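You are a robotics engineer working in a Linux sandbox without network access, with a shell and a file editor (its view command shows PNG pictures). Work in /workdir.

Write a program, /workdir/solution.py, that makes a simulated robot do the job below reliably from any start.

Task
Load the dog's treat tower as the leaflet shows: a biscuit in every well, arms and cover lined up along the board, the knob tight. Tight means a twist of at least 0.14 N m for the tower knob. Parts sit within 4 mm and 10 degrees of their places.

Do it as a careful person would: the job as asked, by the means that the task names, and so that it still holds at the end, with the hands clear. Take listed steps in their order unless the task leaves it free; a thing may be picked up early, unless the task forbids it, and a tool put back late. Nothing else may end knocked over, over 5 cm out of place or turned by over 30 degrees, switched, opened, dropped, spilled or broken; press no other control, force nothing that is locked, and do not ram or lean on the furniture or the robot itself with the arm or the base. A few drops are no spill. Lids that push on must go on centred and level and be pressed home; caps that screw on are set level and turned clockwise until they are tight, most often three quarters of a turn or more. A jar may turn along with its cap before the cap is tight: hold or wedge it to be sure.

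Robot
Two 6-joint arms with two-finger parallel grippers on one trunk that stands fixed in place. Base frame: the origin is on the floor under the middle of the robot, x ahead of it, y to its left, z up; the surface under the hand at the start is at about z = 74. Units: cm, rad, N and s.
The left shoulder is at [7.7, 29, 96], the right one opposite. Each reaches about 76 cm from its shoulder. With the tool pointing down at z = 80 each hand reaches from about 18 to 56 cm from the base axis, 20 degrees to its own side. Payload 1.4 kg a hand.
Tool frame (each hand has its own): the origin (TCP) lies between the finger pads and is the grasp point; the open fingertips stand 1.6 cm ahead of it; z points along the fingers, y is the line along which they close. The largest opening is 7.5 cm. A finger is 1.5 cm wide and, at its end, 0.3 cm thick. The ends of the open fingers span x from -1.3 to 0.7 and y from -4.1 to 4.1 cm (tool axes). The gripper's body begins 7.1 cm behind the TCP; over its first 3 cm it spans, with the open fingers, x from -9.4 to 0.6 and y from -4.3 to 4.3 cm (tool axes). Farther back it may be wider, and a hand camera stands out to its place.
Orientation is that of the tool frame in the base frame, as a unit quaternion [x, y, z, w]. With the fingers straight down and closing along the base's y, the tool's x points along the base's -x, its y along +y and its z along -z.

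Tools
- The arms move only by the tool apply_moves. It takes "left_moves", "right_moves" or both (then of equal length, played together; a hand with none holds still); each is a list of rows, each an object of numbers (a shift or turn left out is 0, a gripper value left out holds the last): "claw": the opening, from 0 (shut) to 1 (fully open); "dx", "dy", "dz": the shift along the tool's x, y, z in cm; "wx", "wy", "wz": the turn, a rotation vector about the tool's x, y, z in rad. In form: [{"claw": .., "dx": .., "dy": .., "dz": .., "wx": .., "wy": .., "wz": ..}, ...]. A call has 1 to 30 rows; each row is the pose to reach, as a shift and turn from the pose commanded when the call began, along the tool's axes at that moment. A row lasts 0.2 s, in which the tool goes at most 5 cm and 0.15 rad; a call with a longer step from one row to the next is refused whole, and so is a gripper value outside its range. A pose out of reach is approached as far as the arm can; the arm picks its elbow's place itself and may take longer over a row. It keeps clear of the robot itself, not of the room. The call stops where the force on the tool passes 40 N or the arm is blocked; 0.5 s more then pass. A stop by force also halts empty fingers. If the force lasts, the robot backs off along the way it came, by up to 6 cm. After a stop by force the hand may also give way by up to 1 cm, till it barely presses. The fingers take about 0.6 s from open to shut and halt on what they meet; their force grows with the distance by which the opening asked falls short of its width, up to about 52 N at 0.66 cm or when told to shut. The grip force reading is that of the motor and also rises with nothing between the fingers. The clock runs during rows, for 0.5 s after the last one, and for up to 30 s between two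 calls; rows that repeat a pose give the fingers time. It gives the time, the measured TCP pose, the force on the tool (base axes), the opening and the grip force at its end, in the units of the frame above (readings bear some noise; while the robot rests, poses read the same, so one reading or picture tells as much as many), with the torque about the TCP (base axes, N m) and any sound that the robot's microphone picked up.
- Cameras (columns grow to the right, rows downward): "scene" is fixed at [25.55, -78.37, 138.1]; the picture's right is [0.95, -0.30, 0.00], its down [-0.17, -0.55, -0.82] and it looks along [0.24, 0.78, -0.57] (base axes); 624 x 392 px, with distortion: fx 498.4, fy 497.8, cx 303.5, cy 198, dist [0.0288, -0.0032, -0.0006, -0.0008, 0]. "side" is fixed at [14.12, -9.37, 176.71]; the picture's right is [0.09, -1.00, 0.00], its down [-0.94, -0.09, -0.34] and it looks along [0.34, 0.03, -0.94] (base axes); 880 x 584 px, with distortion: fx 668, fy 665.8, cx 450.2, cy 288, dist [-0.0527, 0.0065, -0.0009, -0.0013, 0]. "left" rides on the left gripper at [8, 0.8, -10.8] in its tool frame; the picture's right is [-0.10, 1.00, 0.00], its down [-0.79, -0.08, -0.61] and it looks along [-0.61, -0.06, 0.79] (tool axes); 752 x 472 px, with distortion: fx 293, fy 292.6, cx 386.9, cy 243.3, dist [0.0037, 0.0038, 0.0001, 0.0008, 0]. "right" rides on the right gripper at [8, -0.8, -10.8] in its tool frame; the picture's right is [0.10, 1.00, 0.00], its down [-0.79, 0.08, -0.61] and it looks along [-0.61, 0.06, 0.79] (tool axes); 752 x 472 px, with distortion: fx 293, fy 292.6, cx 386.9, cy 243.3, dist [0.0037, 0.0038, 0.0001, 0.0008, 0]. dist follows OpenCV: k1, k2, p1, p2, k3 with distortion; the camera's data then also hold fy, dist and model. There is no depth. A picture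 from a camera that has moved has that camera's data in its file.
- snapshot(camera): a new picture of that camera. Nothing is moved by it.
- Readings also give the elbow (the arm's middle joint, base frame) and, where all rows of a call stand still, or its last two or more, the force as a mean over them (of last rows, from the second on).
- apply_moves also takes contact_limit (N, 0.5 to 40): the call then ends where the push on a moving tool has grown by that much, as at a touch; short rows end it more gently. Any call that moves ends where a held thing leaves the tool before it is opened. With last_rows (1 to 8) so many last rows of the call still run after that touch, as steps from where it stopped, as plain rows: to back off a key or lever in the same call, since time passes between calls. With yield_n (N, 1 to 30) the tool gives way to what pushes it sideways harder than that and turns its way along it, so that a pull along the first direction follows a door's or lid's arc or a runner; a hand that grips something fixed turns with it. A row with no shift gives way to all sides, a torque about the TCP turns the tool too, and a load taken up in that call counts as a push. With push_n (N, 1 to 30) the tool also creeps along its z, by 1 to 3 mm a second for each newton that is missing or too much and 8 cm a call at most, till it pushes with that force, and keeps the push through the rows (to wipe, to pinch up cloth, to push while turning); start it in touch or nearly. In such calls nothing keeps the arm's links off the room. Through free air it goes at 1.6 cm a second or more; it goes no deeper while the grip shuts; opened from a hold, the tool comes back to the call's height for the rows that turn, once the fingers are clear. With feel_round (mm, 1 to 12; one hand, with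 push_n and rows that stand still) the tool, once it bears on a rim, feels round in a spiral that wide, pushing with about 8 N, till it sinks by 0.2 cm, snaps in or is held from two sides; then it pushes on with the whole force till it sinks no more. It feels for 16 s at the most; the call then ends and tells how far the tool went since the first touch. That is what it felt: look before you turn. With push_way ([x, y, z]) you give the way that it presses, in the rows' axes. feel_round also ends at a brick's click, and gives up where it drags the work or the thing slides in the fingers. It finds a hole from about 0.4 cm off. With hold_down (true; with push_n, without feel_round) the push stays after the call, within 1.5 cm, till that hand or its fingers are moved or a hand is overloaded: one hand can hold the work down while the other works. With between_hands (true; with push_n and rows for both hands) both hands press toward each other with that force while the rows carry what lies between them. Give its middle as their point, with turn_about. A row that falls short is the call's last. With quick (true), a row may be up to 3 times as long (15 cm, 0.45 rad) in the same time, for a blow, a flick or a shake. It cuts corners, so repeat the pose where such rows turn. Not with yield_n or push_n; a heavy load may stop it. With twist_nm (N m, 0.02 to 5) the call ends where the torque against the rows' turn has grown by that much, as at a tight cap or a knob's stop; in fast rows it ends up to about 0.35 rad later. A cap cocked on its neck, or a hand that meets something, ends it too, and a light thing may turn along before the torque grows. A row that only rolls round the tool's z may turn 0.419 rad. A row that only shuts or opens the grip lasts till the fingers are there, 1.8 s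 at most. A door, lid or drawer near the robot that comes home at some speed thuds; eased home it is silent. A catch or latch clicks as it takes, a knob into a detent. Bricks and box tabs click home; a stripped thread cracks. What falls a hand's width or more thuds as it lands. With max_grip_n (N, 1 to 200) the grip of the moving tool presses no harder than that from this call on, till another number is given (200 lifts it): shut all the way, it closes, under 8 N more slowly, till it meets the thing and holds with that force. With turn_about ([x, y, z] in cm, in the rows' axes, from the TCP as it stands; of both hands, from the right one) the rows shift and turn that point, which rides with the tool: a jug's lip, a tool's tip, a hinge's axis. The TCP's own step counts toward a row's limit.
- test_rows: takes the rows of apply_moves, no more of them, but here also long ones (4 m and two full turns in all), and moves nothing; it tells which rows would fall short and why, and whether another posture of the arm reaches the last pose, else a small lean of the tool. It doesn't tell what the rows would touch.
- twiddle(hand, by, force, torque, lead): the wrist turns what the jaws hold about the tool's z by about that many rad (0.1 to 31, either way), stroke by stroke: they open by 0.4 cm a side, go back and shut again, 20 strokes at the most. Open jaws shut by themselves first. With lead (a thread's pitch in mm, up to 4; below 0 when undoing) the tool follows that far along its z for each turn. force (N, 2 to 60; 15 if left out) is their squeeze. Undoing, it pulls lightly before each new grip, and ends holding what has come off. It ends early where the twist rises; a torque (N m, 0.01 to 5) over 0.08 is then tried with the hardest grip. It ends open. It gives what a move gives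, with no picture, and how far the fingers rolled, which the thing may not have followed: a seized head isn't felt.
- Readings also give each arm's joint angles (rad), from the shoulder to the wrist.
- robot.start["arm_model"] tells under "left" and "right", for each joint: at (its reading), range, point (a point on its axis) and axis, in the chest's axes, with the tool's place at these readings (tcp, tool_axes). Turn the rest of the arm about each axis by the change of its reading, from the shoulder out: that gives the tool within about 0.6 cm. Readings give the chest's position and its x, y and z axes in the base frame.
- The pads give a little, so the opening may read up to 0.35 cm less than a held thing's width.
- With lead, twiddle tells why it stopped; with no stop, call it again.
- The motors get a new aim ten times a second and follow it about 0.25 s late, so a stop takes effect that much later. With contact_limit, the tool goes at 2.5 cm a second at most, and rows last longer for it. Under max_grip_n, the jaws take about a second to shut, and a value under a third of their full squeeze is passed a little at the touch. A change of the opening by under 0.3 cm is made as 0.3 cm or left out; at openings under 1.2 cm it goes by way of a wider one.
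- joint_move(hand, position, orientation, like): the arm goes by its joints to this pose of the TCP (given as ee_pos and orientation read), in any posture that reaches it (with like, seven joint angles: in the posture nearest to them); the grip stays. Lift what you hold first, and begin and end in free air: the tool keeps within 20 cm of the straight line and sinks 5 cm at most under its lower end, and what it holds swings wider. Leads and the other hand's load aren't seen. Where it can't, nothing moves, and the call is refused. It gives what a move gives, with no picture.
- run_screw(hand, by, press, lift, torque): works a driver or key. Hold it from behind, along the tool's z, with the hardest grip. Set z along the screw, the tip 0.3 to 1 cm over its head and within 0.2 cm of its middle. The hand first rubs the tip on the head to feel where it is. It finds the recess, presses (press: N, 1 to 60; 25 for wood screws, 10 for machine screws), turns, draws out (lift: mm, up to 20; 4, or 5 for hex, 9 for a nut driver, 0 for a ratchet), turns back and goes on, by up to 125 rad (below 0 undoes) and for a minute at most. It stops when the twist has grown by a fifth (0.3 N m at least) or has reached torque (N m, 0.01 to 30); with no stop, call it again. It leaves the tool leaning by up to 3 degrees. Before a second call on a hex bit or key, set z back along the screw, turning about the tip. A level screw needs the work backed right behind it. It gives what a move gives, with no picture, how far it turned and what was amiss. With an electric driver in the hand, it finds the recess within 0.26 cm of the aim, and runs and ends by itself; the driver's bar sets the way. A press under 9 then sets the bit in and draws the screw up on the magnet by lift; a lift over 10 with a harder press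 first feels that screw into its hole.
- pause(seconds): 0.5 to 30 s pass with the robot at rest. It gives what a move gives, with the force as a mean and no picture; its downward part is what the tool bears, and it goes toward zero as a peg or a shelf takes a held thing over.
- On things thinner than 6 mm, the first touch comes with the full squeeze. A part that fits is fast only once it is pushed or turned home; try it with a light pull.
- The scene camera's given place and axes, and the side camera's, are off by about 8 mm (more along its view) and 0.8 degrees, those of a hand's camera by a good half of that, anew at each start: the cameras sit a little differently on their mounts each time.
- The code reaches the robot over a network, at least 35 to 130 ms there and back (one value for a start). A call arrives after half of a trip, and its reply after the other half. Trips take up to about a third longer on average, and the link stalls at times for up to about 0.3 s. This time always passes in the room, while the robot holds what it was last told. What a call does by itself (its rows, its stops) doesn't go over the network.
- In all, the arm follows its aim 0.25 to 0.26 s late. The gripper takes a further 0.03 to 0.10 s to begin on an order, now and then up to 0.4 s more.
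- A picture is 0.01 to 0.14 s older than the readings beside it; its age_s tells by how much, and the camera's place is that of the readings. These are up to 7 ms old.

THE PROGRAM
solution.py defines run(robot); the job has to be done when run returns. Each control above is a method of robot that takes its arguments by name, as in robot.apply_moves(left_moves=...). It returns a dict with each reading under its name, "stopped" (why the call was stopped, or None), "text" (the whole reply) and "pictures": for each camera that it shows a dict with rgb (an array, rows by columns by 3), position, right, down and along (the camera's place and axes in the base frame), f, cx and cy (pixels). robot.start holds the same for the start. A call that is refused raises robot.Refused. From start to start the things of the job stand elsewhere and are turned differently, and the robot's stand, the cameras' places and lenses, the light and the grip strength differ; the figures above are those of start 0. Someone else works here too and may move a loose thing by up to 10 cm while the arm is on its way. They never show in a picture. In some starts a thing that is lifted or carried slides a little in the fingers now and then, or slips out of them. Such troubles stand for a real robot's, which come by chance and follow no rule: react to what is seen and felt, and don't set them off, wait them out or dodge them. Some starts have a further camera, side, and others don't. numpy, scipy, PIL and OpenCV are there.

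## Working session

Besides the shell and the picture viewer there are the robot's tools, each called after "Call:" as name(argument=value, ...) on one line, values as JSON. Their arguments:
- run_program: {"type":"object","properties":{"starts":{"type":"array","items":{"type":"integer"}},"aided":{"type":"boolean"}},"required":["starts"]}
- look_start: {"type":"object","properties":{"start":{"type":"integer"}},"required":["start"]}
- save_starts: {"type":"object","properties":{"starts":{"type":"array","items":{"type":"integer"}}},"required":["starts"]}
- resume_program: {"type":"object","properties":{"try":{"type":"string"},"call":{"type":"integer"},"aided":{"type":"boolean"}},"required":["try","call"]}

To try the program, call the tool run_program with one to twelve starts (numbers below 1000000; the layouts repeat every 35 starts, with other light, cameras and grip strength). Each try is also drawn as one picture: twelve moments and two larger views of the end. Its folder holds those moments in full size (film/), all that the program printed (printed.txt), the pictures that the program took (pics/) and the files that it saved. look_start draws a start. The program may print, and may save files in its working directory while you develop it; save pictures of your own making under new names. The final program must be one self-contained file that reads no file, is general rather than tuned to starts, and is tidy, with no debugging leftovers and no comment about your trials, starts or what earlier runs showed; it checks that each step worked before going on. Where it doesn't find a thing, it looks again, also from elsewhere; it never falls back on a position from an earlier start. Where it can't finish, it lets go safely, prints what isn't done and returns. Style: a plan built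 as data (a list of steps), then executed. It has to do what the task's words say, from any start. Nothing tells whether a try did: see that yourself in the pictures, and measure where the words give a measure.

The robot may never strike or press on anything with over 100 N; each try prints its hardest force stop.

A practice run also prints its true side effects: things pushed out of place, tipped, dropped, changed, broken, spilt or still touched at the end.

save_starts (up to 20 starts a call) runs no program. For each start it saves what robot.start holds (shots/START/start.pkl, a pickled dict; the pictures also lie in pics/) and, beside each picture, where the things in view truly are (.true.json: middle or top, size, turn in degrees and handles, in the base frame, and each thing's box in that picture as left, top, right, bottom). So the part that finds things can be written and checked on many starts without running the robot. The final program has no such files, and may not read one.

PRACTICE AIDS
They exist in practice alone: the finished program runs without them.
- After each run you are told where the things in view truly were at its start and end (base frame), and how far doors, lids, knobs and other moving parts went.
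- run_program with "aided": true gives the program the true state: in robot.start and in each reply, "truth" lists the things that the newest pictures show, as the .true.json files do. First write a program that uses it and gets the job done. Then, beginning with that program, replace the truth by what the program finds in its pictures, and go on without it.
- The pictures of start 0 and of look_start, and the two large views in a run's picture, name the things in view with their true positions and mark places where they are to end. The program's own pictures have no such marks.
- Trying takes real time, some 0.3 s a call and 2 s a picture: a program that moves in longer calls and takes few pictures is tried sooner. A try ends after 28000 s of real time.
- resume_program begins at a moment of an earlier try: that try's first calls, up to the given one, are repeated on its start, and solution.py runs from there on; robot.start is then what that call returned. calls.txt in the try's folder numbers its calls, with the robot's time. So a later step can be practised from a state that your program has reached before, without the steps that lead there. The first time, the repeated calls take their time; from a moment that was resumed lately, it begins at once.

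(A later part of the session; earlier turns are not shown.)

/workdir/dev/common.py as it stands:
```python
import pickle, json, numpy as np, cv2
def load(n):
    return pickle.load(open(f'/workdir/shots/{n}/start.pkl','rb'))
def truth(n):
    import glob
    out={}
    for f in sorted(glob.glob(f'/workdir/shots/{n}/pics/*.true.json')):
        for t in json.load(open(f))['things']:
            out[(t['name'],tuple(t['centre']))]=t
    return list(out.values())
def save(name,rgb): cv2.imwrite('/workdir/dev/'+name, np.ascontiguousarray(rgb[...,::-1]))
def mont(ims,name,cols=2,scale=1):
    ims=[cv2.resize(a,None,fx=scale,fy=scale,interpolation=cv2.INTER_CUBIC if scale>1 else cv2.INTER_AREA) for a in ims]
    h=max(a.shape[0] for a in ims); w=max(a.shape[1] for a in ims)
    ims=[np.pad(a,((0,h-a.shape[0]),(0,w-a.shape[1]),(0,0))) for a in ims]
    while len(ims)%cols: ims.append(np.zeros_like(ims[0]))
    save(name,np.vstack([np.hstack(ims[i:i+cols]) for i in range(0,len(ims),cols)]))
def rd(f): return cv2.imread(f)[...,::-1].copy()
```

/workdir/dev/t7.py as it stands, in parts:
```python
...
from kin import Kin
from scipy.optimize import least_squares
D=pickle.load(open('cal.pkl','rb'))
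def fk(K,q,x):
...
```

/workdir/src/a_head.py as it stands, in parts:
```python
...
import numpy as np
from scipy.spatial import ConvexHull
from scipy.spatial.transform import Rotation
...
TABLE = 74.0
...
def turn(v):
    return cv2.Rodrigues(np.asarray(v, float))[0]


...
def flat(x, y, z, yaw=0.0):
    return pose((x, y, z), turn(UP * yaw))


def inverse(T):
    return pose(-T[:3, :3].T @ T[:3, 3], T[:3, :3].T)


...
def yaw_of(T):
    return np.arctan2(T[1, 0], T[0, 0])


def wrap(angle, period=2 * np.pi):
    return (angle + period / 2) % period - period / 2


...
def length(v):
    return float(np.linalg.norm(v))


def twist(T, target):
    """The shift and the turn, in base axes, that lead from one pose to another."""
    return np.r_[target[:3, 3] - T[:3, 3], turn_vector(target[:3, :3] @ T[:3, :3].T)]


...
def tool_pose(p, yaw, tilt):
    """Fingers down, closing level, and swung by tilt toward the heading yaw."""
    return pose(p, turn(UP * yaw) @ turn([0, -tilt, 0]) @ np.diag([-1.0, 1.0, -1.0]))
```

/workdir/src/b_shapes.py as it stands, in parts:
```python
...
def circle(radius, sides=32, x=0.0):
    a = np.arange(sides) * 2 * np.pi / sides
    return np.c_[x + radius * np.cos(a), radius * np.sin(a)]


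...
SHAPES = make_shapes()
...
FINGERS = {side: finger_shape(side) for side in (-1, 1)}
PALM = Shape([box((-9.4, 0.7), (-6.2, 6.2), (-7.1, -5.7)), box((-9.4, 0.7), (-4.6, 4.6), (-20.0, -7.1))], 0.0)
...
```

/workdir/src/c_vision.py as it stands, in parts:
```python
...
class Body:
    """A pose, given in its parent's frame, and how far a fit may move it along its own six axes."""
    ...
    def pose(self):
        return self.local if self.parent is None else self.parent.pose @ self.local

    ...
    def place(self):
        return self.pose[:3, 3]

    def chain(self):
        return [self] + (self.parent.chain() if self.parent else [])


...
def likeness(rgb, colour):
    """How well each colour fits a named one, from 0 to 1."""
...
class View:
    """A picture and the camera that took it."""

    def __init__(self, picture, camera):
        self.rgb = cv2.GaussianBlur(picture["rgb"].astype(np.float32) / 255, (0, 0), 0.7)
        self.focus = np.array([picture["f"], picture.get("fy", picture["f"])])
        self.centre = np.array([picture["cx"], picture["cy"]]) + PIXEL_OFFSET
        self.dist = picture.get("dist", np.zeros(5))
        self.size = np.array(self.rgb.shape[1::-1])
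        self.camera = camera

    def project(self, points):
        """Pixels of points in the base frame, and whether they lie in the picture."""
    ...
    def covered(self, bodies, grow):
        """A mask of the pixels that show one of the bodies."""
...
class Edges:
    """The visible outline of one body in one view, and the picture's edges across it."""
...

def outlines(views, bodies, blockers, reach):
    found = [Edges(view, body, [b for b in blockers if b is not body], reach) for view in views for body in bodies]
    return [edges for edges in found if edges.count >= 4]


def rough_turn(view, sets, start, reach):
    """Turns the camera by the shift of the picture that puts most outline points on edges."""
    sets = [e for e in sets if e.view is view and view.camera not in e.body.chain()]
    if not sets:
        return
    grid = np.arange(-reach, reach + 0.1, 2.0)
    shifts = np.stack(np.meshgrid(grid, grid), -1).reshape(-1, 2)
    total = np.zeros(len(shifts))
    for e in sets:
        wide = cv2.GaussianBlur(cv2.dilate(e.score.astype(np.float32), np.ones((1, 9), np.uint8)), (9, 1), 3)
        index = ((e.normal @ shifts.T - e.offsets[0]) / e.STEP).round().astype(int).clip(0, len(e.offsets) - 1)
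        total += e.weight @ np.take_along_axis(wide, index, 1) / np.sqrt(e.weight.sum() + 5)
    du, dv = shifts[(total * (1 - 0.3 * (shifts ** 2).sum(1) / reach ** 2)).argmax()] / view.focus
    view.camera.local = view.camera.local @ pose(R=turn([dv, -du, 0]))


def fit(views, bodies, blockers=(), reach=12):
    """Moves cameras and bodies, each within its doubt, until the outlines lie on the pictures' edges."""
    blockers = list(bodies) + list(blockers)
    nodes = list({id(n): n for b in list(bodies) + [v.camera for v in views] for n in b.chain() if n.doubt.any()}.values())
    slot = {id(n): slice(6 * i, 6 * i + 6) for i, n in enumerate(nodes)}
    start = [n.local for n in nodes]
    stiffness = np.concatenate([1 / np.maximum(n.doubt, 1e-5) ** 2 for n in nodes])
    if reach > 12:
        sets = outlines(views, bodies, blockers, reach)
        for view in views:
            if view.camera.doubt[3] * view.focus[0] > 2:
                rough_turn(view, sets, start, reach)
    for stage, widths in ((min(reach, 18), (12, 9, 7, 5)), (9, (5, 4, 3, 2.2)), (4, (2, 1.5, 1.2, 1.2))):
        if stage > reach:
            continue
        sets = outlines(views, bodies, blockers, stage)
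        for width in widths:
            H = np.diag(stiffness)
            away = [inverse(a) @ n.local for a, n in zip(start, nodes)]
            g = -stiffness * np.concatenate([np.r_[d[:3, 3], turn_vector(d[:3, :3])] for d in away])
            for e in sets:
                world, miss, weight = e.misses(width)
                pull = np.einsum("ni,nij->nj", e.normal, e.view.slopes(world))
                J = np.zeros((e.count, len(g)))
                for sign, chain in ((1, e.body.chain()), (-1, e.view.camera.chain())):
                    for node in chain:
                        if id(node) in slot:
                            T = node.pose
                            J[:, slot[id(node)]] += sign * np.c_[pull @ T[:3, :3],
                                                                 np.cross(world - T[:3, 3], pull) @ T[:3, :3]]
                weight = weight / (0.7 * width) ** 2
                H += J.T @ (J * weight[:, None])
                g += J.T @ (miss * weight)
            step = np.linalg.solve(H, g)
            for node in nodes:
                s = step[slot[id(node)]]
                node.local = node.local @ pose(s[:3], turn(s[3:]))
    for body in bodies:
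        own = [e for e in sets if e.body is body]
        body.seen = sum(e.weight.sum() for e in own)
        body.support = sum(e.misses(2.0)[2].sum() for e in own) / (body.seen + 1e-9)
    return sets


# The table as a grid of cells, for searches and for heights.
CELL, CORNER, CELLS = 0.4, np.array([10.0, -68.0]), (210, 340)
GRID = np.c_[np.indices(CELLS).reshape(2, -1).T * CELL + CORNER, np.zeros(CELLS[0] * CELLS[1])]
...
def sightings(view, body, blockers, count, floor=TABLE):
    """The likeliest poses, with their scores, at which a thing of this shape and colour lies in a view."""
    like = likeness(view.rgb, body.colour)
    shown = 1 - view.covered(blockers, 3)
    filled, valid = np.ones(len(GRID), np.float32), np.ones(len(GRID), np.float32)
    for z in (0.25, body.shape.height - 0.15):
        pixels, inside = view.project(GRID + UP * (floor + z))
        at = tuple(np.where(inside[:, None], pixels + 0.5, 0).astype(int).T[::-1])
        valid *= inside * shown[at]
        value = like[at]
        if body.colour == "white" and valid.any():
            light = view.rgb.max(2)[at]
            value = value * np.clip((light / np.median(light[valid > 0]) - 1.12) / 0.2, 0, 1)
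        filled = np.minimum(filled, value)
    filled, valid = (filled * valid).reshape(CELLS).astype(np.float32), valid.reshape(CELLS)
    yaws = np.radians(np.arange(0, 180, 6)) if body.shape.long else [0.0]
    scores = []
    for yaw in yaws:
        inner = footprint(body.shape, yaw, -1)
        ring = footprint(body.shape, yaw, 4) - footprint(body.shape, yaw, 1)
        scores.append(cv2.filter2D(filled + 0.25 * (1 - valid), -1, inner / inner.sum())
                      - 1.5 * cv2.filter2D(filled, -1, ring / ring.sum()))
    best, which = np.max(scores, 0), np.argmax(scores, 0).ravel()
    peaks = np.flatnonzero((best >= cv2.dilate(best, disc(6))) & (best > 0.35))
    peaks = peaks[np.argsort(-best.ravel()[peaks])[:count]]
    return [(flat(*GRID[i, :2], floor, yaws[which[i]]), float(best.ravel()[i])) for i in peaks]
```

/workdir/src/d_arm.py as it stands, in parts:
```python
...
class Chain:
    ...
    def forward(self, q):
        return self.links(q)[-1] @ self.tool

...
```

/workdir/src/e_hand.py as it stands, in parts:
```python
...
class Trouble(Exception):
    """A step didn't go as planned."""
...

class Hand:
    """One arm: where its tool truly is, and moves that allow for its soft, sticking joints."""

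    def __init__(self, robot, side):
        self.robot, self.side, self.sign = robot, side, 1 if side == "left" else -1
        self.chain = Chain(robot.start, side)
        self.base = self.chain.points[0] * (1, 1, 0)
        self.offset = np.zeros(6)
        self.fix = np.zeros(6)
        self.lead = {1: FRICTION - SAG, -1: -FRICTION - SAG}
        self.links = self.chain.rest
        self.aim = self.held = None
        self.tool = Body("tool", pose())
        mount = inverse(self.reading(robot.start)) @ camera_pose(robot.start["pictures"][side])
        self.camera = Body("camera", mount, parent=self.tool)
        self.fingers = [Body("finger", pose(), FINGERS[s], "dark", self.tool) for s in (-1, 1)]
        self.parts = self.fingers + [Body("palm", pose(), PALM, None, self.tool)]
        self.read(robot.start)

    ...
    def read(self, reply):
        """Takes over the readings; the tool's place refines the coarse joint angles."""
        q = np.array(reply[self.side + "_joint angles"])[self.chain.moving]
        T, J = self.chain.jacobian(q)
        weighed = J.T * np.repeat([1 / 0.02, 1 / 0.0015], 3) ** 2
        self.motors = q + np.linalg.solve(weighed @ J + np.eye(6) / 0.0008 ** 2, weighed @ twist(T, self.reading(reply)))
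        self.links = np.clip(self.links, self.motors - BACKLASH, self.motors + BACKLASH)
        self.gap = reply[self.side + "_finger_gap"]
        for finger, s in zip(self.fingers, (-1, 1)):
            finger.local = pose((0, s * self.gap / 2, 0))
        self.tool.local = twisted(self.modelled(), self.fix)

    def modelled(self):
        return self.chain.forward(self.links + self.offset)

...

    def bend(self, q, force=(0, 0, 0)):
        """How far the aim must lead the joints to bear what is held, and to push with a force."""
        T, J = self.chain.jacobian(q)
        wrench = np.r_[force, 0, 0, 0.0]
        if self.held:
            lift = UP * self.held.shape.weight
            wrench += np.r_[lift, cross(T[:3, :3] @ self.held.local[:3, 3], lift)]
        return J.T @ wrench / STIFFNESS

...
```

```bash
cd /workdir; ls -la --time-style=full-iso runs/011*/log.pkl
```

```text
-rw-r--r-- 1 agent agent 17222028 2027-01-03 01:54:38.570097431 +0000 runs/011_start14/log.pkl
-rw-r--r-- 1 agent agent 17223611 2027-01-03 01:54:15.298098476 +0000 runs/011_start19/log.pkl
-rw-r--r-- 1 agent agent 17218870 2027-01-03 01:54:12.842098586 +0000 runs/011_start23/log.pkl
-rw-r--r-- 1 agent agent 17221871 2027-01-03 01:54:41.910097281 +0000 runs/011_start27/log.pkl
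-rw-r--r-- 1 agent agent 17221028 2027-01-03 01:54:14.710098502 +0000 runs/011_start3/log.pkl
-rw-r--r-- 1 agent agent 17224162 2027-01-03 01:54:41.206097312 +0000 runs/011_start31/log.pkl
-rw-r--r-- 1 agent agent 17224403 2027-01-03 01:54:16.646098415 +0000 runs/011_start6/log.pkl
-rw-r--r-- 1 agent agent 17223385 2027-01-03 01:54:39.090097407 +0000 runs/011_start7/log.pkl
```

```bash
cd /workdir; python - <<'E'
s=open('src/c_vision.py').read()
s=s.replace('''    """A picture and the camera that took it."""

    def __init__(self, picture, camera):''','''    """A picture, the camera that took it, and the parts of its hand that are in the way."""

    def __init__(self, picture, camera, blockers=()):''')
s=s.replace("        self.camera = camera\n","        self.camera, self.blockers, self.likeness = camera, list(blockers), {}\n")
s=s.replace('''def outlines(views, bodies, blockers, reach):
    found = [Edges(view, body, [b for b in blockers if b is not body], reach) for view in views for body in bodies]
    return [edges for edges in found if edges.count >= 4]
''','''def outlines(shown, blockers, reach):
    found = [Edges(view, body, [b for b in {*bodies, *blockers, *view.blockers} if b is not body], reach)
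             for view, bodies in shown.items() for body in bodies]
    return [edges for edges in found if edges.count >= 4]
''')
s=s.replace('''def rough_turn(view, sets, start, reach):''','def rough_turn(view, sets, reach):')
s=s.replace("sets = [e for e in sets if e.view is view and view.camera not in e.body.chain()]","tool = view.camera.parent\n    sets = [e for e in sets if e.view is view and tool not in e.body.chain()]")
s=s.replace("    view.camera.local = view.camera.local @ pose(R=turn([dv, -du, 0]))","    tool.local = view.camera.pose @ pose(R=turn([dv, -du, 0])) @ inverse(view.camera.local)")
a=s.index("def fit(views"); b=s.index("    for stage, widths")
s=s[:a]+'''def fit(shown, blockers=(), reach=12):
    """Moves cameras and bodies, each within its doubt, until the bodies that each view shows lie on its edges."""
    bodies = list(dict.fromkeys(body for group in shown.values() for body in group))
    nodes = list(dict.fromkeys(n for b in bodies + [view.camera for view in shown] for n in b.chain() if n.doubt.any()))
    slot = {n: slice(6 * i, 6 * i + 6) for i, n in enumerate(nodes)}
    start = [n.local for n in nodes]
    stiffness = np.concatenate([1 / np.maximum(n.doubt, 1e-5) ** 2 for n in nodes])
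    if reach > 18:
        sets = outlines(shown, blockers, reach)
        for view in shown:
            rough_turn(view, sets, reach)
'''+s[b:]
s=s.replace("        if stage > reach:\n            continue\n        sets = outlines(views, bodies, blockers, stage)","        sets = outlines(shown, blockers, stage)")
s=s.replace("(min(reach, 18), (12, 9, 7, 5))","(min(reach, 18), np.array([12, 9, 7, 5]) * min(reach, 18) / 18)")
s=s.replace("if id(node) in slot","if node in slot").replace("slot[id(node)]","slot[node]")
s=s.replace("    like = likeness(view.rgb, body.colour)\n    shown = 1 - view.covered(blockers, 3)","    if body.colour not in view.likeness:\n        view.likeness[body.colour] = likeness(view.rgb, body.colour)\n    like, shown = view.likeness[body.colour], 1 - view.covered([*blockers, *view.blockers], 3)")
s=s.replace("    return sets\n# The table","    return sets\n\n\n# The table").replace("    return sets\n\n\n\n","    return sets\n\n\n")
open('src/c_vision.py','w').write(s)
s=open('src/a_head.py').read()
s=s.replace("from scipy.spatial import ConvexHull","from scipy.optimize import least_squares\nfrom scipy.spatial import ConvexHull")
open('src/a_head.py','w').write(s)
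s=open('src/e_hand.py').read()
s=s.replace('''        self.fingers = [Body("finger", pose(), FINGERS[s], "dark", self.tool) for s in (-1, 1)]
        self.parts = self.fingers + [Body("palm", pose(), PALM, None, self.tool)]
''','')
s=s.replace('''        for finger, s in zip(self.fingers, (-1, 1)):
            finger.local = pose((0, s * self.gap / 2, 0))
''','')
s=s.replace('''class Hand:''','''def gripper(tool, gap):
    """The two fingers and the palm."""
    fingers = [Body("finger", pose((0, s * gap / 2, 0)), FINGERS[s], "dark", tool) for s in (-1, 1)]
    return fingers + [Body("palm", pose(), PALM, None, tool)]


class Hand:''')
s=s.replace('''    def bend(self''','''    def picture(self):
        return self.robot.snapshot(camera=self.side)["pictures"][self.side]

    def bend(self''')
open('src/e_hand.py','w').write(s)
E
cat > src/f_scene.py <<'E'
# ---------------------------------------------------------------- the scene
# Places for the left hand (the right one mirrors them): x, y, z, heading and tilt in degrees.
PARK = (32, 36, 100, 0, 10)
LOOKOUTS = [PARK, (31, 16, 100, -15, 0), (45, 10, 99, -25, 12), (52, 17, 94, -30, 40), (49, 34, 99, 0, 18)]
LYING = np.array([1, 1, 0, 0, 0, 0.08])
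HAND_DOUBT = np.array([0.4, 0.4, 0.4, 0.008, 0.008, 0.008])


def station(hand, place):
    x, y, z, yaw, tilt = place
    return tool_pose((x, y * hand.sign, z), np.radians(yaw) * hand.sign, np.radians(tilt))


class Thing(Body):
    """A part of the job. Its parent is the tool that holds it or the part it sits on; on the table it has none."""

    def __init__(self, name, kind, colour):
        super().__init__(name, pose(), SHAPES[kind], colour)
        self.kind, self.known, self.done = kind, False, False

    def lay(self, T, parent=None):
        self.parent, self.known = parent, True
        self.local = T if parent is None else inverse(parent.pose) @ T


class Shot(View):
    """A hand's picture that keeps its own copy of the hand, so that the hand may move on."""

    def __init__(self, hand, picture):
        self.hand, self.picture, self.links, self.gap = hand, picture, hand.links, hand.gap
        self.tool = Body("tool", hand.tool.pose, doubt=HAND_DOUBT)
        super().__init__(picture, Body("camera", hand.camera.local, parent=self.tool), gripper(self.tool, hand.gap))

    def reset(self):
        self.tool.local = self.hand.chain.forward(self.links + self.hand.offset)
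        self.camera.local = self.hand.camera.local


def fit_mount(hand, shots):
    """Finds from the fingers' outlines where the camera sits on the hand."""
    camera = Body("camera", pose())
    tool = Body("tool", inverse(hand.camera.local), parent=camera, doubt=[0.5, 0.5, 0.5, 0.006, 0.006, 0.006])
    views = [View(shot.picture, camera, gripper(tool, shot.gap)) for shot in shots]
    fit({view: view.blockers[:2] for view in views}, reach=18)
    hand.camera.local = inverse(tool.local)


def fit_offsets(hands, board, seen):
    """Finds the joints' offsets and the board's place from the tool poses seen relative to the board."""
    def misses(x):
        base = flat(x[0], x[1], TABLE, x[2])
        offsets = dict(zip(hands, x[3:].reshape(2, 6)))
        rows = [twist(shot.hand.chain.forward(shot.links + offsets[shot.hand]), base @ T) for shot, T in seen.items()]
        return np.r_[(np.array(rows) / np.repeat([0.25, 0.005], 3)).ravel(), x[3:] / 0.05]

    start = np.r_[board.place[:2], yaw_of(board.pose), hands[0].offset, hands[1].offset]
    x = least_squares(misses, start, loss="soft_l1", x_scale=np.r_[1, 1, np.full(13, 0.02)]).x
    board.lay(flat(x[0], x[1], TABLE, x[2]))
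    for hand, offset in zip(hands, x[3:].reshape(2, 6)):
        hand.offset, hand.fix = offset, np.zeros(6)
        hand.tool.local = hand.modelled()


class Scene:
    """The hands and the things of the job, as the hand cameras have seen them."""

    def __init__(self, robot):
        self.hands = [Hand(robot, "left"), Hand(robot, "right")]
        self.board = Thing("board", "board", "wood")
        self.post = Body("post", pose(), SHAPES["post"], "steel", self.board)
        self.parts = {name: Thing(name, kind, colour) for name, kind, colour in (
            ("blue arm", "arm", "blue"), ("yellow arm", "arm", "yellow"), ("green arm", "arm", "green"),
            ("cover", "cover", "white"), ("knob", "knob", "red"))}
        self.biscuits = [Thing("biscuit", "biscuit", "biscuit") for _ in range(6)]
        self.things = [self.board, *self.parts.values(), *self.biscuits]

    def bodies(self):
        return [thing for thing in self.things if thing.known] + [self.post] * self.board.known

    def board_in(self, shot):
        """The tool's pose relative to the board, if the shot shows the board well."""
        board = Thing("board", "board", "wood")
        shot.reset()
        for T, _ in sightings(shot, board, [], 1):
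            board.lay(T)
            board.doubt, shot.tool.doubt = LYING * 2, HAND_DOUBT * 5
            shown = {shot: [board, Body("post", pose(), SHAPES["post"], "steel", board)]}
            fit(shown, reach=18)
            fit(shown, reach=18)
            shot.tool.doubt = HAND_DOUBT
            if board.support > 0.45 and board.seen > 40:
                if not self.board.known:
                    self.board.lay(board.pose)
                flip = np.pi * (abs(wrap(yaw_of(board.pose) - yaw_of(self.board.pose))) > np.pi / 2)
                return inverse(board.pose @ flat(0, 0, 0, flip)) @ shot.tool.pose
        return None

    def calibrate(self, shots):
        for hand in self.hands:
            fit_mount(hand, [shot for shot in shots if shot.hand is hand])
        self.board.known = False
        for _ in range(2):
            seen = {shot: T for shot in shots if (T := self.board_in(shot)) is not None}
            if len({shot.hand for shot in seen}) < 2:
                raise Trouble("the hands don't both see the board")
            fit_offsets(self.hands, self.board, seen)
        return seen

    def locate(self, thing, views):
        """Searches the views for a thing that lies on the table."""
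        thing.known = False
        others = self.bodies()
        found = sorted((s for view in views for s in sightings(view, thing, others, 3)), key=lambda s: -s[1])
        doubts = {node: node.doubt for view in views for node in view.camera.chain()}
        for node in doubts:
            node.doubt = np.zeros(6)
        for T, _ in found[:5]:
            thing.parent, thing.local, thing.doubt = None, T, LYING
            fit({view: [thing] for view in views}, others, reach=14)
            if thing.support > 0.3 and thing.seen > 4:
                thing.known = True
                break
        for node, doubt in doubts.items():
            node.doubt = doubt
        return thing.known

    def refine(self, views, reach=14):
        """Fits the cameras and the known things; what the views don't bear out stays where it was."""
        bodies = self.bodies()
        before = {body: body.local for body in bodies}
        for thing in self.things:
            thing.doubt = self.doubt_of(thing)
        self.edges = fit({view: bodies for view in views}, reach=reach)
        for body, local in before.items():
            if body.support < 0.3 or body.seen < 4:
                body.local = local

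    def doubt_of(self, thing):
        if thing.parent is None:
            return LYING * (0.5, 0.5, 1, 1, 1, 0.4 * thing.shape.long + 2 * (thing.kind == "knob"))
        if thing.parent.name == "tool":
            return np.array([0.5, 0.25, 0.4, 0.03, 0.08, 0.03])
        if thing.kind == "biscuit":
            return np.array([0.3, 0.3, 0.2, 0, 0, 0])
        return np.array([0, 0, 0.1 * (thing.kind == "knob"), 0, 0, 0.08])


E
cat > dev/vis.py <<'E'
from common import *
import glob,time
for f in sorted(glob.glob('/workdir/src/[a-y]_*.py')): exec(compile(open(f).read(),f,'exec'))
np.set_printoptions(precision=2,suppress=True,linewidth=170)
exec(open('/workdir/dev/drawing.py').read())
def true_bodies(T):
    out=[]
    for t in T:
        k=t['name'].split()[0]; P=flat(*t['centre'][:2],t['foot_top_z'][0],np.radians(t['yaw']))
        if 'board' in t['name']:
            b=Body('board',P,SHAPES['board'],'wood'); out+=[b,Body('post',pose(),SHAPES['post'],'steel',b)]
        elif k in('blue','green','yellow'): out.append(Body(k,P,SHAPES['arm'],k))
        elif k=='white': out.append(Body(k,P,SHAPES['cover'],k))
        elif k=='dog': out.append(Body('biscuit',P,SHAPES['biscuit'],'biscuit'))
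        elif k=='tower': out.append(Body('knob',P,SHAPES['knob'],'red'))
    return out
class Fake:
    def __init__(s,start): s.start=start
E
cat > dev/drawing.py <<'E'
def draw(view,sets,scale=2):
    im=cv2.resize((view.rgb.clip(0,1)**0.8*255).astype(np.uint8),None,fx=scale,fy=scale,interpolation=cv2.INTER_CUBIC)
    for e in sets:
        if e.view is not view: continue
        w,m,wt=e.misses(2.0); u=view.project(w)[0]
        for p,q in zip(u,wt/e.weight):
            cv2.circle(im,tuple(((p+.5)*scale*8-4).astype(int)),10,(0,255,0) if q>0.4 else (255,255,0) if q>0.15 else (255,0,255),-1,cv2.LINE_AA,3)
    return im
E
cat > dev/t17.py <<'E'
from vis import *
import sys
for n in map(int,sys.argv[1:]):
    start,L=pickle.load(open(f'/workdir/runs/011_start{n}/log.pkl','rb'))
    S=Scene(Fake(start)); shots=[]; t0=time.time()
    for side,links,gap,p,tr in L:
        h=S.hands[side=='right']; h.links,h.gap=links,gap; h.tool.local=h.modelled(); shots.append(Shot(h,p))
    m0=[h.camera.local for h in S.hands]
    seen=S.calibrate(shots); t1=time.time()
    print(n,'board seen',[int(s in seen) for s in shots],*[np.degrees(h.offset) for h in S.hands])
    for s in shots: s.reset()
    print('  resid',np.array([twist(s.tool.pose,S.board.pose@T) for s,T in seen.items()]).std(0)*[1,1,1,57,57,57])
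    S.refine(shots)
    for t in S.things[1:]: S.locate(t,shots)
    t2=time.time(); S.refine(shots)
    B=true_bodies(truth(n))
    print('  t %.1f %.1f %.1f'%(t1-t0,t2-t1,time.time()-t2))
    for t in S.things:
        b=min([b for b in B if b.colour==t.colour],key=lambda b:length(b.place-t.place))
        print('   ',t.name[:5],t.known,(t.place-b.place)[:2],'%.1f'%np.degrees(wrap(yaw_of(t.pose)-yaw_of(b.pose),np.pi)) if t.shape.long else '','%.2f %d'%(t.support,t.seen),end=';')
    print()
mont([draw(s,S.edges,1) for s in shots],'a.png',4,0.66)
E
cd dev; python t17.py 3
```

```text
3 board seen [1, 1, 1, 1, 0, 1, 1, 1, 1, 1, 1, 1] [ 3.15  0.12 -0.77 -3.03  1.48 -2.87] [-1.95  0.34  0.39  1.93  1.19 -0.94]
  resid [0.23 0.24 0.29 0.35 0.35 0.24]
  t 7.3 20.5 1.5
    board True [ 0.2  -2.23] -2.2 0.95 852;    blue  True [-0.64 -2.24] -2.6 0.80 583;    yello True [ 1.16 -1.32] -1.8 0.89 468;    green True [-1.32 -2.33] -1.8 0.75 526;    cover True [ 1.05 -2.3 ] -2.1 0.96 369;    knob True [-0.41 -1.47]  0.93 85;    biscu True [ 0.31 -1.34]  0.87 92;    biscu True [-0.34 -0.88]  0.88 57;    biscu True [-0.71 -1.59]  0.92 57;    biscu True [ 0.63 -1.54]  0.90 94;    biscu True [ 1.17 -2.99]  0.88 98;    biscu True [-0.06 -1.41]  0.87 74;
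```

View /workdir/dev/a.png

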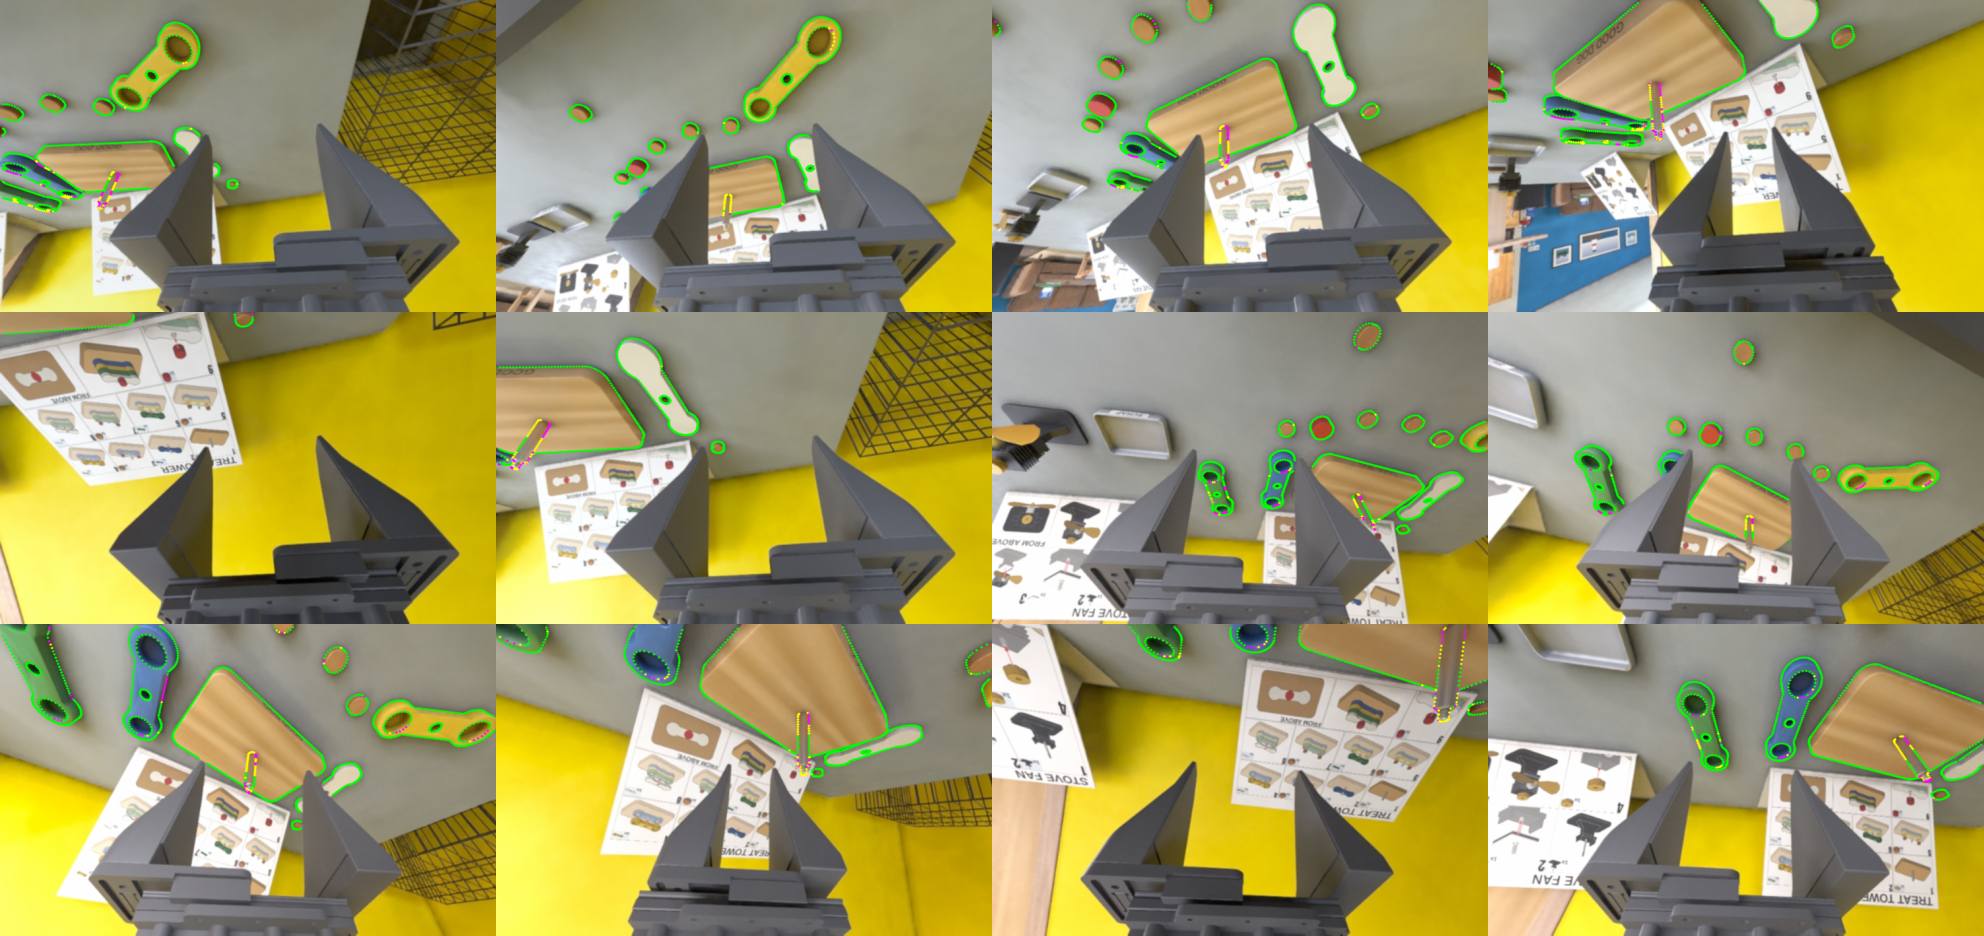

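```bash
cd /workdir; wc -l src/*; cat src/a_head.py src/b_shapes.py
```

```text
   80 src/a_head.py
  151 src/b_shapes.py
  295 src/c_vision.py
   77 src/d_arm.py
  189 src/e_hand.py
  147 src/f_scene.py
  939 total
"""Loads the dog's treat tower: arm, two biscuits (three times), cover, knob."""
import cv2
import numpy as np
from scipy.optimize import least_squares
from scipy.spatial import ConvexHull
from scipy.spatial.transform import Rotation

# ---------------------------------------------------------------- sizes (cm)
TABLE = 74.0
BOARD_L, BOARD_W, BOARD_H, BOARD_CORNER = 28.0, 17.0, 3.3, 2.25
POST_R, POST_H, STUD_R, STUD_TOP = 0.79, 11.65, 0.38, 12.9
END_R, WAIST, WELL_AT, WELL_R, WELL_DEPTH, HOLE_R = 2.91, 4.0, 6.8, 2.0, 1.8, 0.84
ARM_H, COVER_H = 2.4, 1.4
BISCUIT_R, BISCUIT_H = 1.5, 1.47
KNOB_R, KNOB_H, KNOB_SIDES = 1.97, 2.38, 12
FULL_GAP = 7.5
UP = np.array([0.0, 0.0, 1.0])


# ---------------------------------------------------------------- poses
def turn(v):
    return cv2.Rodrigues(np.asarray(v, float))[0]


def turn_vector(R):
    return Rotation.from_matrix(R).as_rotvec()


def pose(p=(0, 0, 0), R=np.eye(3)):
    T = np.eye(4)
    T[:3, :3], T[:3, 3] = R, p
    return T


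def flat(x, y, z, yaw=0.0):
    return pose((x, y, z), turn(UP * yaw))


def inverse(T):
    return pose(-T[:3, :3].T @ T[:3, 3], T[:3, :3].T)


def carry(T, points):
    return np.asarray(points, float) @ T[:3, :3].T + T[:3, 3]


def yaw_of(T):
    return np.arctan2(T[1, 0], T[0, 0])


def wrap(angle, period=2 * np.pi):
    return (angle + period / 2) % period - period / 2


def heading(yaw):
    return np.array([np.cos(yaw), np.sin(yaw), 0.0])


def length(v):
    return float(np.linalg.norm(v))


def twist(T, target):
    """The shift and the turn, in base axes, that lead from one pose to another."""
    return np.r_[target[:3, 3] - T[:3, 3], turn_vector(target[:3, :3] @ T[:3, :3].T)]


def twisted(T, step):
    return pose(T[:3, 3] + step[:3], turn(step[3:]) @ T[:3, :3])


def shifted(T, shift):
    return pose(T[:3, 3] + shift, T[:3, :3])


def tool_pose(p, yaw, tilt):
    """Fingers down, closing level, and swung by tilt toward the heading yaw."""
    return pose(p, turn(UP * yaw) @ turn([0, -tilt, 0]) @ np.diag([-1.0, 1.0, -1.0]))


# ---------------------------------------------------------------- shapes
class Solid:
    """A convex body: its faces, and points along its edges that may lie on its outline."""

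    def __init__(self, corners, spacing=0.45):
        self.corners = corners = np.asarray(corners, float)
        hull = ConvexHull(corners)
        self.planes = np.unique(hull.equations.round(6), axis=0)
        self.middle = (corners.min(0) + corners.max(0)) / 2
        self.radius = np.linalg.norm(corners - self.middle, axis=1).max()
        rows = []
        for face, others in enumerate(hull.neighbors):
            for k, other in enumerate(others):
                one, two = hull.equations[face], hull.equations[other]
                if other > face and one[:3] @ two[:3] < 0.99999:
                    a, b = corners[np.delete(hull.simplices[face], k)]
                    n = int(np.ceil(length(b - a) / spacing))
                    rows += [np.r_[a + (b - a) * (i + 0.5) / n, (b - a) / n, one[:3], two[:3]] for i in range(n)]
        self.points, self.steps, self.face_a, self.face_b = np.split(np.array(rows), 4, axis=1)

    def outline(self, eye):
        """Points, edge steps and outward directions of the outline as seen from eye."""
        sight = eye - self.points
        on = (sight * self.face_a).sum(1) * (sight * self.face_b).sum(1) < 0
        return self.points[on], self.steps[on], (self.face_a + self.face_b)[on]

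    def entry(self, eye, points, grow=0.0):
        """Where each ray from eye enters the body (1 is at its point; inf is a miss)."""
        rays = points - eye
        out = np.full(len(points), np.inf)
        near = (np.linalg.norm(np.cross(rays, self.middle - eye), axis=1)
                < (self.radius + 2 * grow + 0.1) * np.linalg.norm(rays, axis=1))
        if near.any():
            room = grow - self.planes[:, 3] - self.planes[:, :3] @ eye
            rate = rays[near] @ self.planes[:, :3].T
            rate[np.abs(rate) < 1e-9] = 1e-9
            at = room / rate
            first = np.where(rate < 0, at, 0).max(1)
            last = np.where(rate > 0, at, np.inf).min(1)
            out[near] = np.where(first < last, first, np.inf)
        return out


def circle(radius, sides=32, x=0.0):
    a = np.arange(sides) * 2 * np.pi / sides
    return np.c_[x + radius * np.cos(a), radius * np.sin(a)]


def rounded_rectangle(half_x, half_y, corner):
    a = np.linspace(0, np.pi / 2, 7)
    quarter = np.c_[half_x - corner + corner * np.cos(a), half_y - corner + corner * np.sin(a)]
    return np.vstack([quarter * (i, j) for i in (1, -1) for j in (1, -1)])


def prism(outline, low, high, bevel):
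    """An upright prism with bevelled rims; outline(inset) gives its corners."""
    rings = [(bevel, low), (0, low + bevel), (0, high - bevel), (bevel, high)]
    return Solid(np.vstack([np.c_[outline(i), np.full(len(outline(i)), z)] for i, z in rings]))


def box(xs, ys, zs):
    return Solid([(x, y, z) for x in xs for y in ys for z in zs], spacing=2.0)


class Shape:
    """Convex bodies, round holes (x, radius) in the top face, and the weight (N)."""

    def __init__(self, solids, height, holes=(), weight=0.0):
        self.solids, self.height, self.holes, self.weight = solids, height, holes, weight
        self.long = max(np.abs(solid.corners[:, 0]).max() for solid in solids) > 5

    def open_to(self, eye, points):
        """Which points are seen through a hole in the top face."""
        out = np.zeros(len(points), bool)
        for x, radius in self.holes if eye[2] > self.height + 1 else ():
            through = eye + (points - eye) * (self.height - eye[2]) / np.minimum(points[:, 2:] - eye[2], -0.1)
            out |= ((np.hypot(through[:, 0] - x, through[:, 1]) < radius - 0.05)
                    & (np.hypot(points[:, 0] - x, points[:, 1]) < radius))
        return out

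    def hole_rims(self, eye):
        """Points, edge steps and directions into the hole, for what shows of each dark opening."""
        for x, radius in self.holes if eye[2] > self.height + 1 else ():
            centre = np.array([x, 0, 0])
            way = np.c_[circle(1.0, 24), np.zeros(24)]
            rings = [(radius + HOLE_BEVEL, self.height), (radius, self.height - HOLE_BEVEL)]
            for (r, z), (r_other, z_other) in (rings, rings[::-1]):
                points = centre + way * r + UP * z
                through = eye + (points - eye) * (z_other - eye[2]) / (z - eye[2])
                on = np.linalg.norm((through - centre)[:, :2], axis=1) < r_other
                yield points[on], np.cross(UP, way[on]) * r * np.pi / 12, -way[on]


HOLE_BEVEL = 0.07
ARM_BEVEL, BOARD_BEVEL = 0.08, 0.35


def swivel_shape(height, wells, weight):
    def waist(inset):
        return np.array([(x, y * (WAIST / 2 - inset)) for x in (-WELL_AT, WELL_AT) for y in (-1, 1)])

    ends = [prism(lambda inset, x=x: circle(END_R - inset, x=x), 0, height, ARM_BEVEL) for x in (-WELL_AT, WELL_AT)]
    holes = [(0, HOLE_R)] + [(x, WELL_R) for x in (-WELL_AT, WELL_AT) if wells]
    return Shape(ends + [prism(waist, 0, height, ARM_BEVEL)], height, holes, weight)


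def make_shapes():
    return {
        "arm": swivel_shape(ARM_H, True, 0.8),
        "cover": swivel_shape(COVER_H, False, 0.6),
        "biscuit": Shape([prism(lambda i: circle(BISCUIT_R - i, 24), 0, BISCUIT_H, 0.1)], BISCUIT_H),
        "knob": Shape([prism(lambda i: circle(KNOB_R - i, KNOB_SIDES), 0, KNOB_H, 0.04)], KNOB_H),
        "board": Shape([prism(lambda i: rounded_rectangle(BOARD_L / 2 - i, BOARD_W / 2 - i, BOARD_CORNER - i),
                              0, BOARD_H, BOARD_BEVEL)], BOARD_H),
        "post": Shape([prism(lambda i: circle(POST_R - i, 24), BOARD_H - 0.3, POST_H, 0.25),
                       prism(lambda i: circle(STUD_R - i, 16), POST_H - 0.2, STUD_TOP, 0.08)], STUD_TOP),
    }


SHAPES = make_shapes()

# A finger's sections: z, far x, near x, and its inner and outer face from the pad's plane.
FINGER = [(1.6, -0.45, 0.7, 0.0, 0.2), (0.6, -1.45, 0.7, 0.0, 0.32), (-1.25, -3.0, 0.7, 0.06, 0.66),
          (-4.85, -6.0, 0.7, 0.15, 2.12), (-5.7, -7.0, 0.7, 0.24, 2.35)]


def finger_shape(side):
    def section(z, far, near, inner, outer):
        return [(x, side * y, z) for x in (far, near) for y in (inner, outer)]

    return Shape([Solid(section(*a) + section(*b), 0.25) for a, b in zip(FINGER, FINGER[1:])], 0.0)


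FINGERS = {side: finger_shape(side) for side in (-1, 1)}
PALM = Shape([box((-9.4, 0.7), (-6.2, 6.2), (-7.1, -5.7)), box((-9.4, 0.7), (-4.6, 4.6), (-20.0, -7.1))], 0.0)



def gripper_points(gap, sign):
    """Points on the underside of a gripper: those of its fingertips, and all others."""
    edges = np.vstack([solid.points[::2] for solid in FINGERS[1].solids]) + (0, gap / 2, 0)
    fingers = np.vstack([edges, edges * (1, -1, 1)])
    palm = [(x, y, -5.7) for x in np.linspace(-9.4, 0.7, 11) for y in np.linspace(-6, 6, 13)]
    flank = [(0.7, y, z) for y in np.linspace(-4.3, 4.3, 9) for z in np.linspace(-10, -6, 5)]
    wrist = [(x, y, z) for x, y in circle(3.2, 12, -4.4) for z in np.linspace(-20, -11, 7)]
    stalk = [(x, 0.7 * sign, -11.6) for x in np.linspace(-1, 7, 9)]
    cube = np.array([(x, y, z) for x in (-1, 0, 1) for y in (-1, 0, 1) for z in (-1, 0, 1)]) * 1.15
    camera = cube @ turn([0, 0.658, 0]) + (8.67, 0.7 * sign, -11.67)
    return fingers, np.vstack([palm, flank, wrist, stalk, camera])
```

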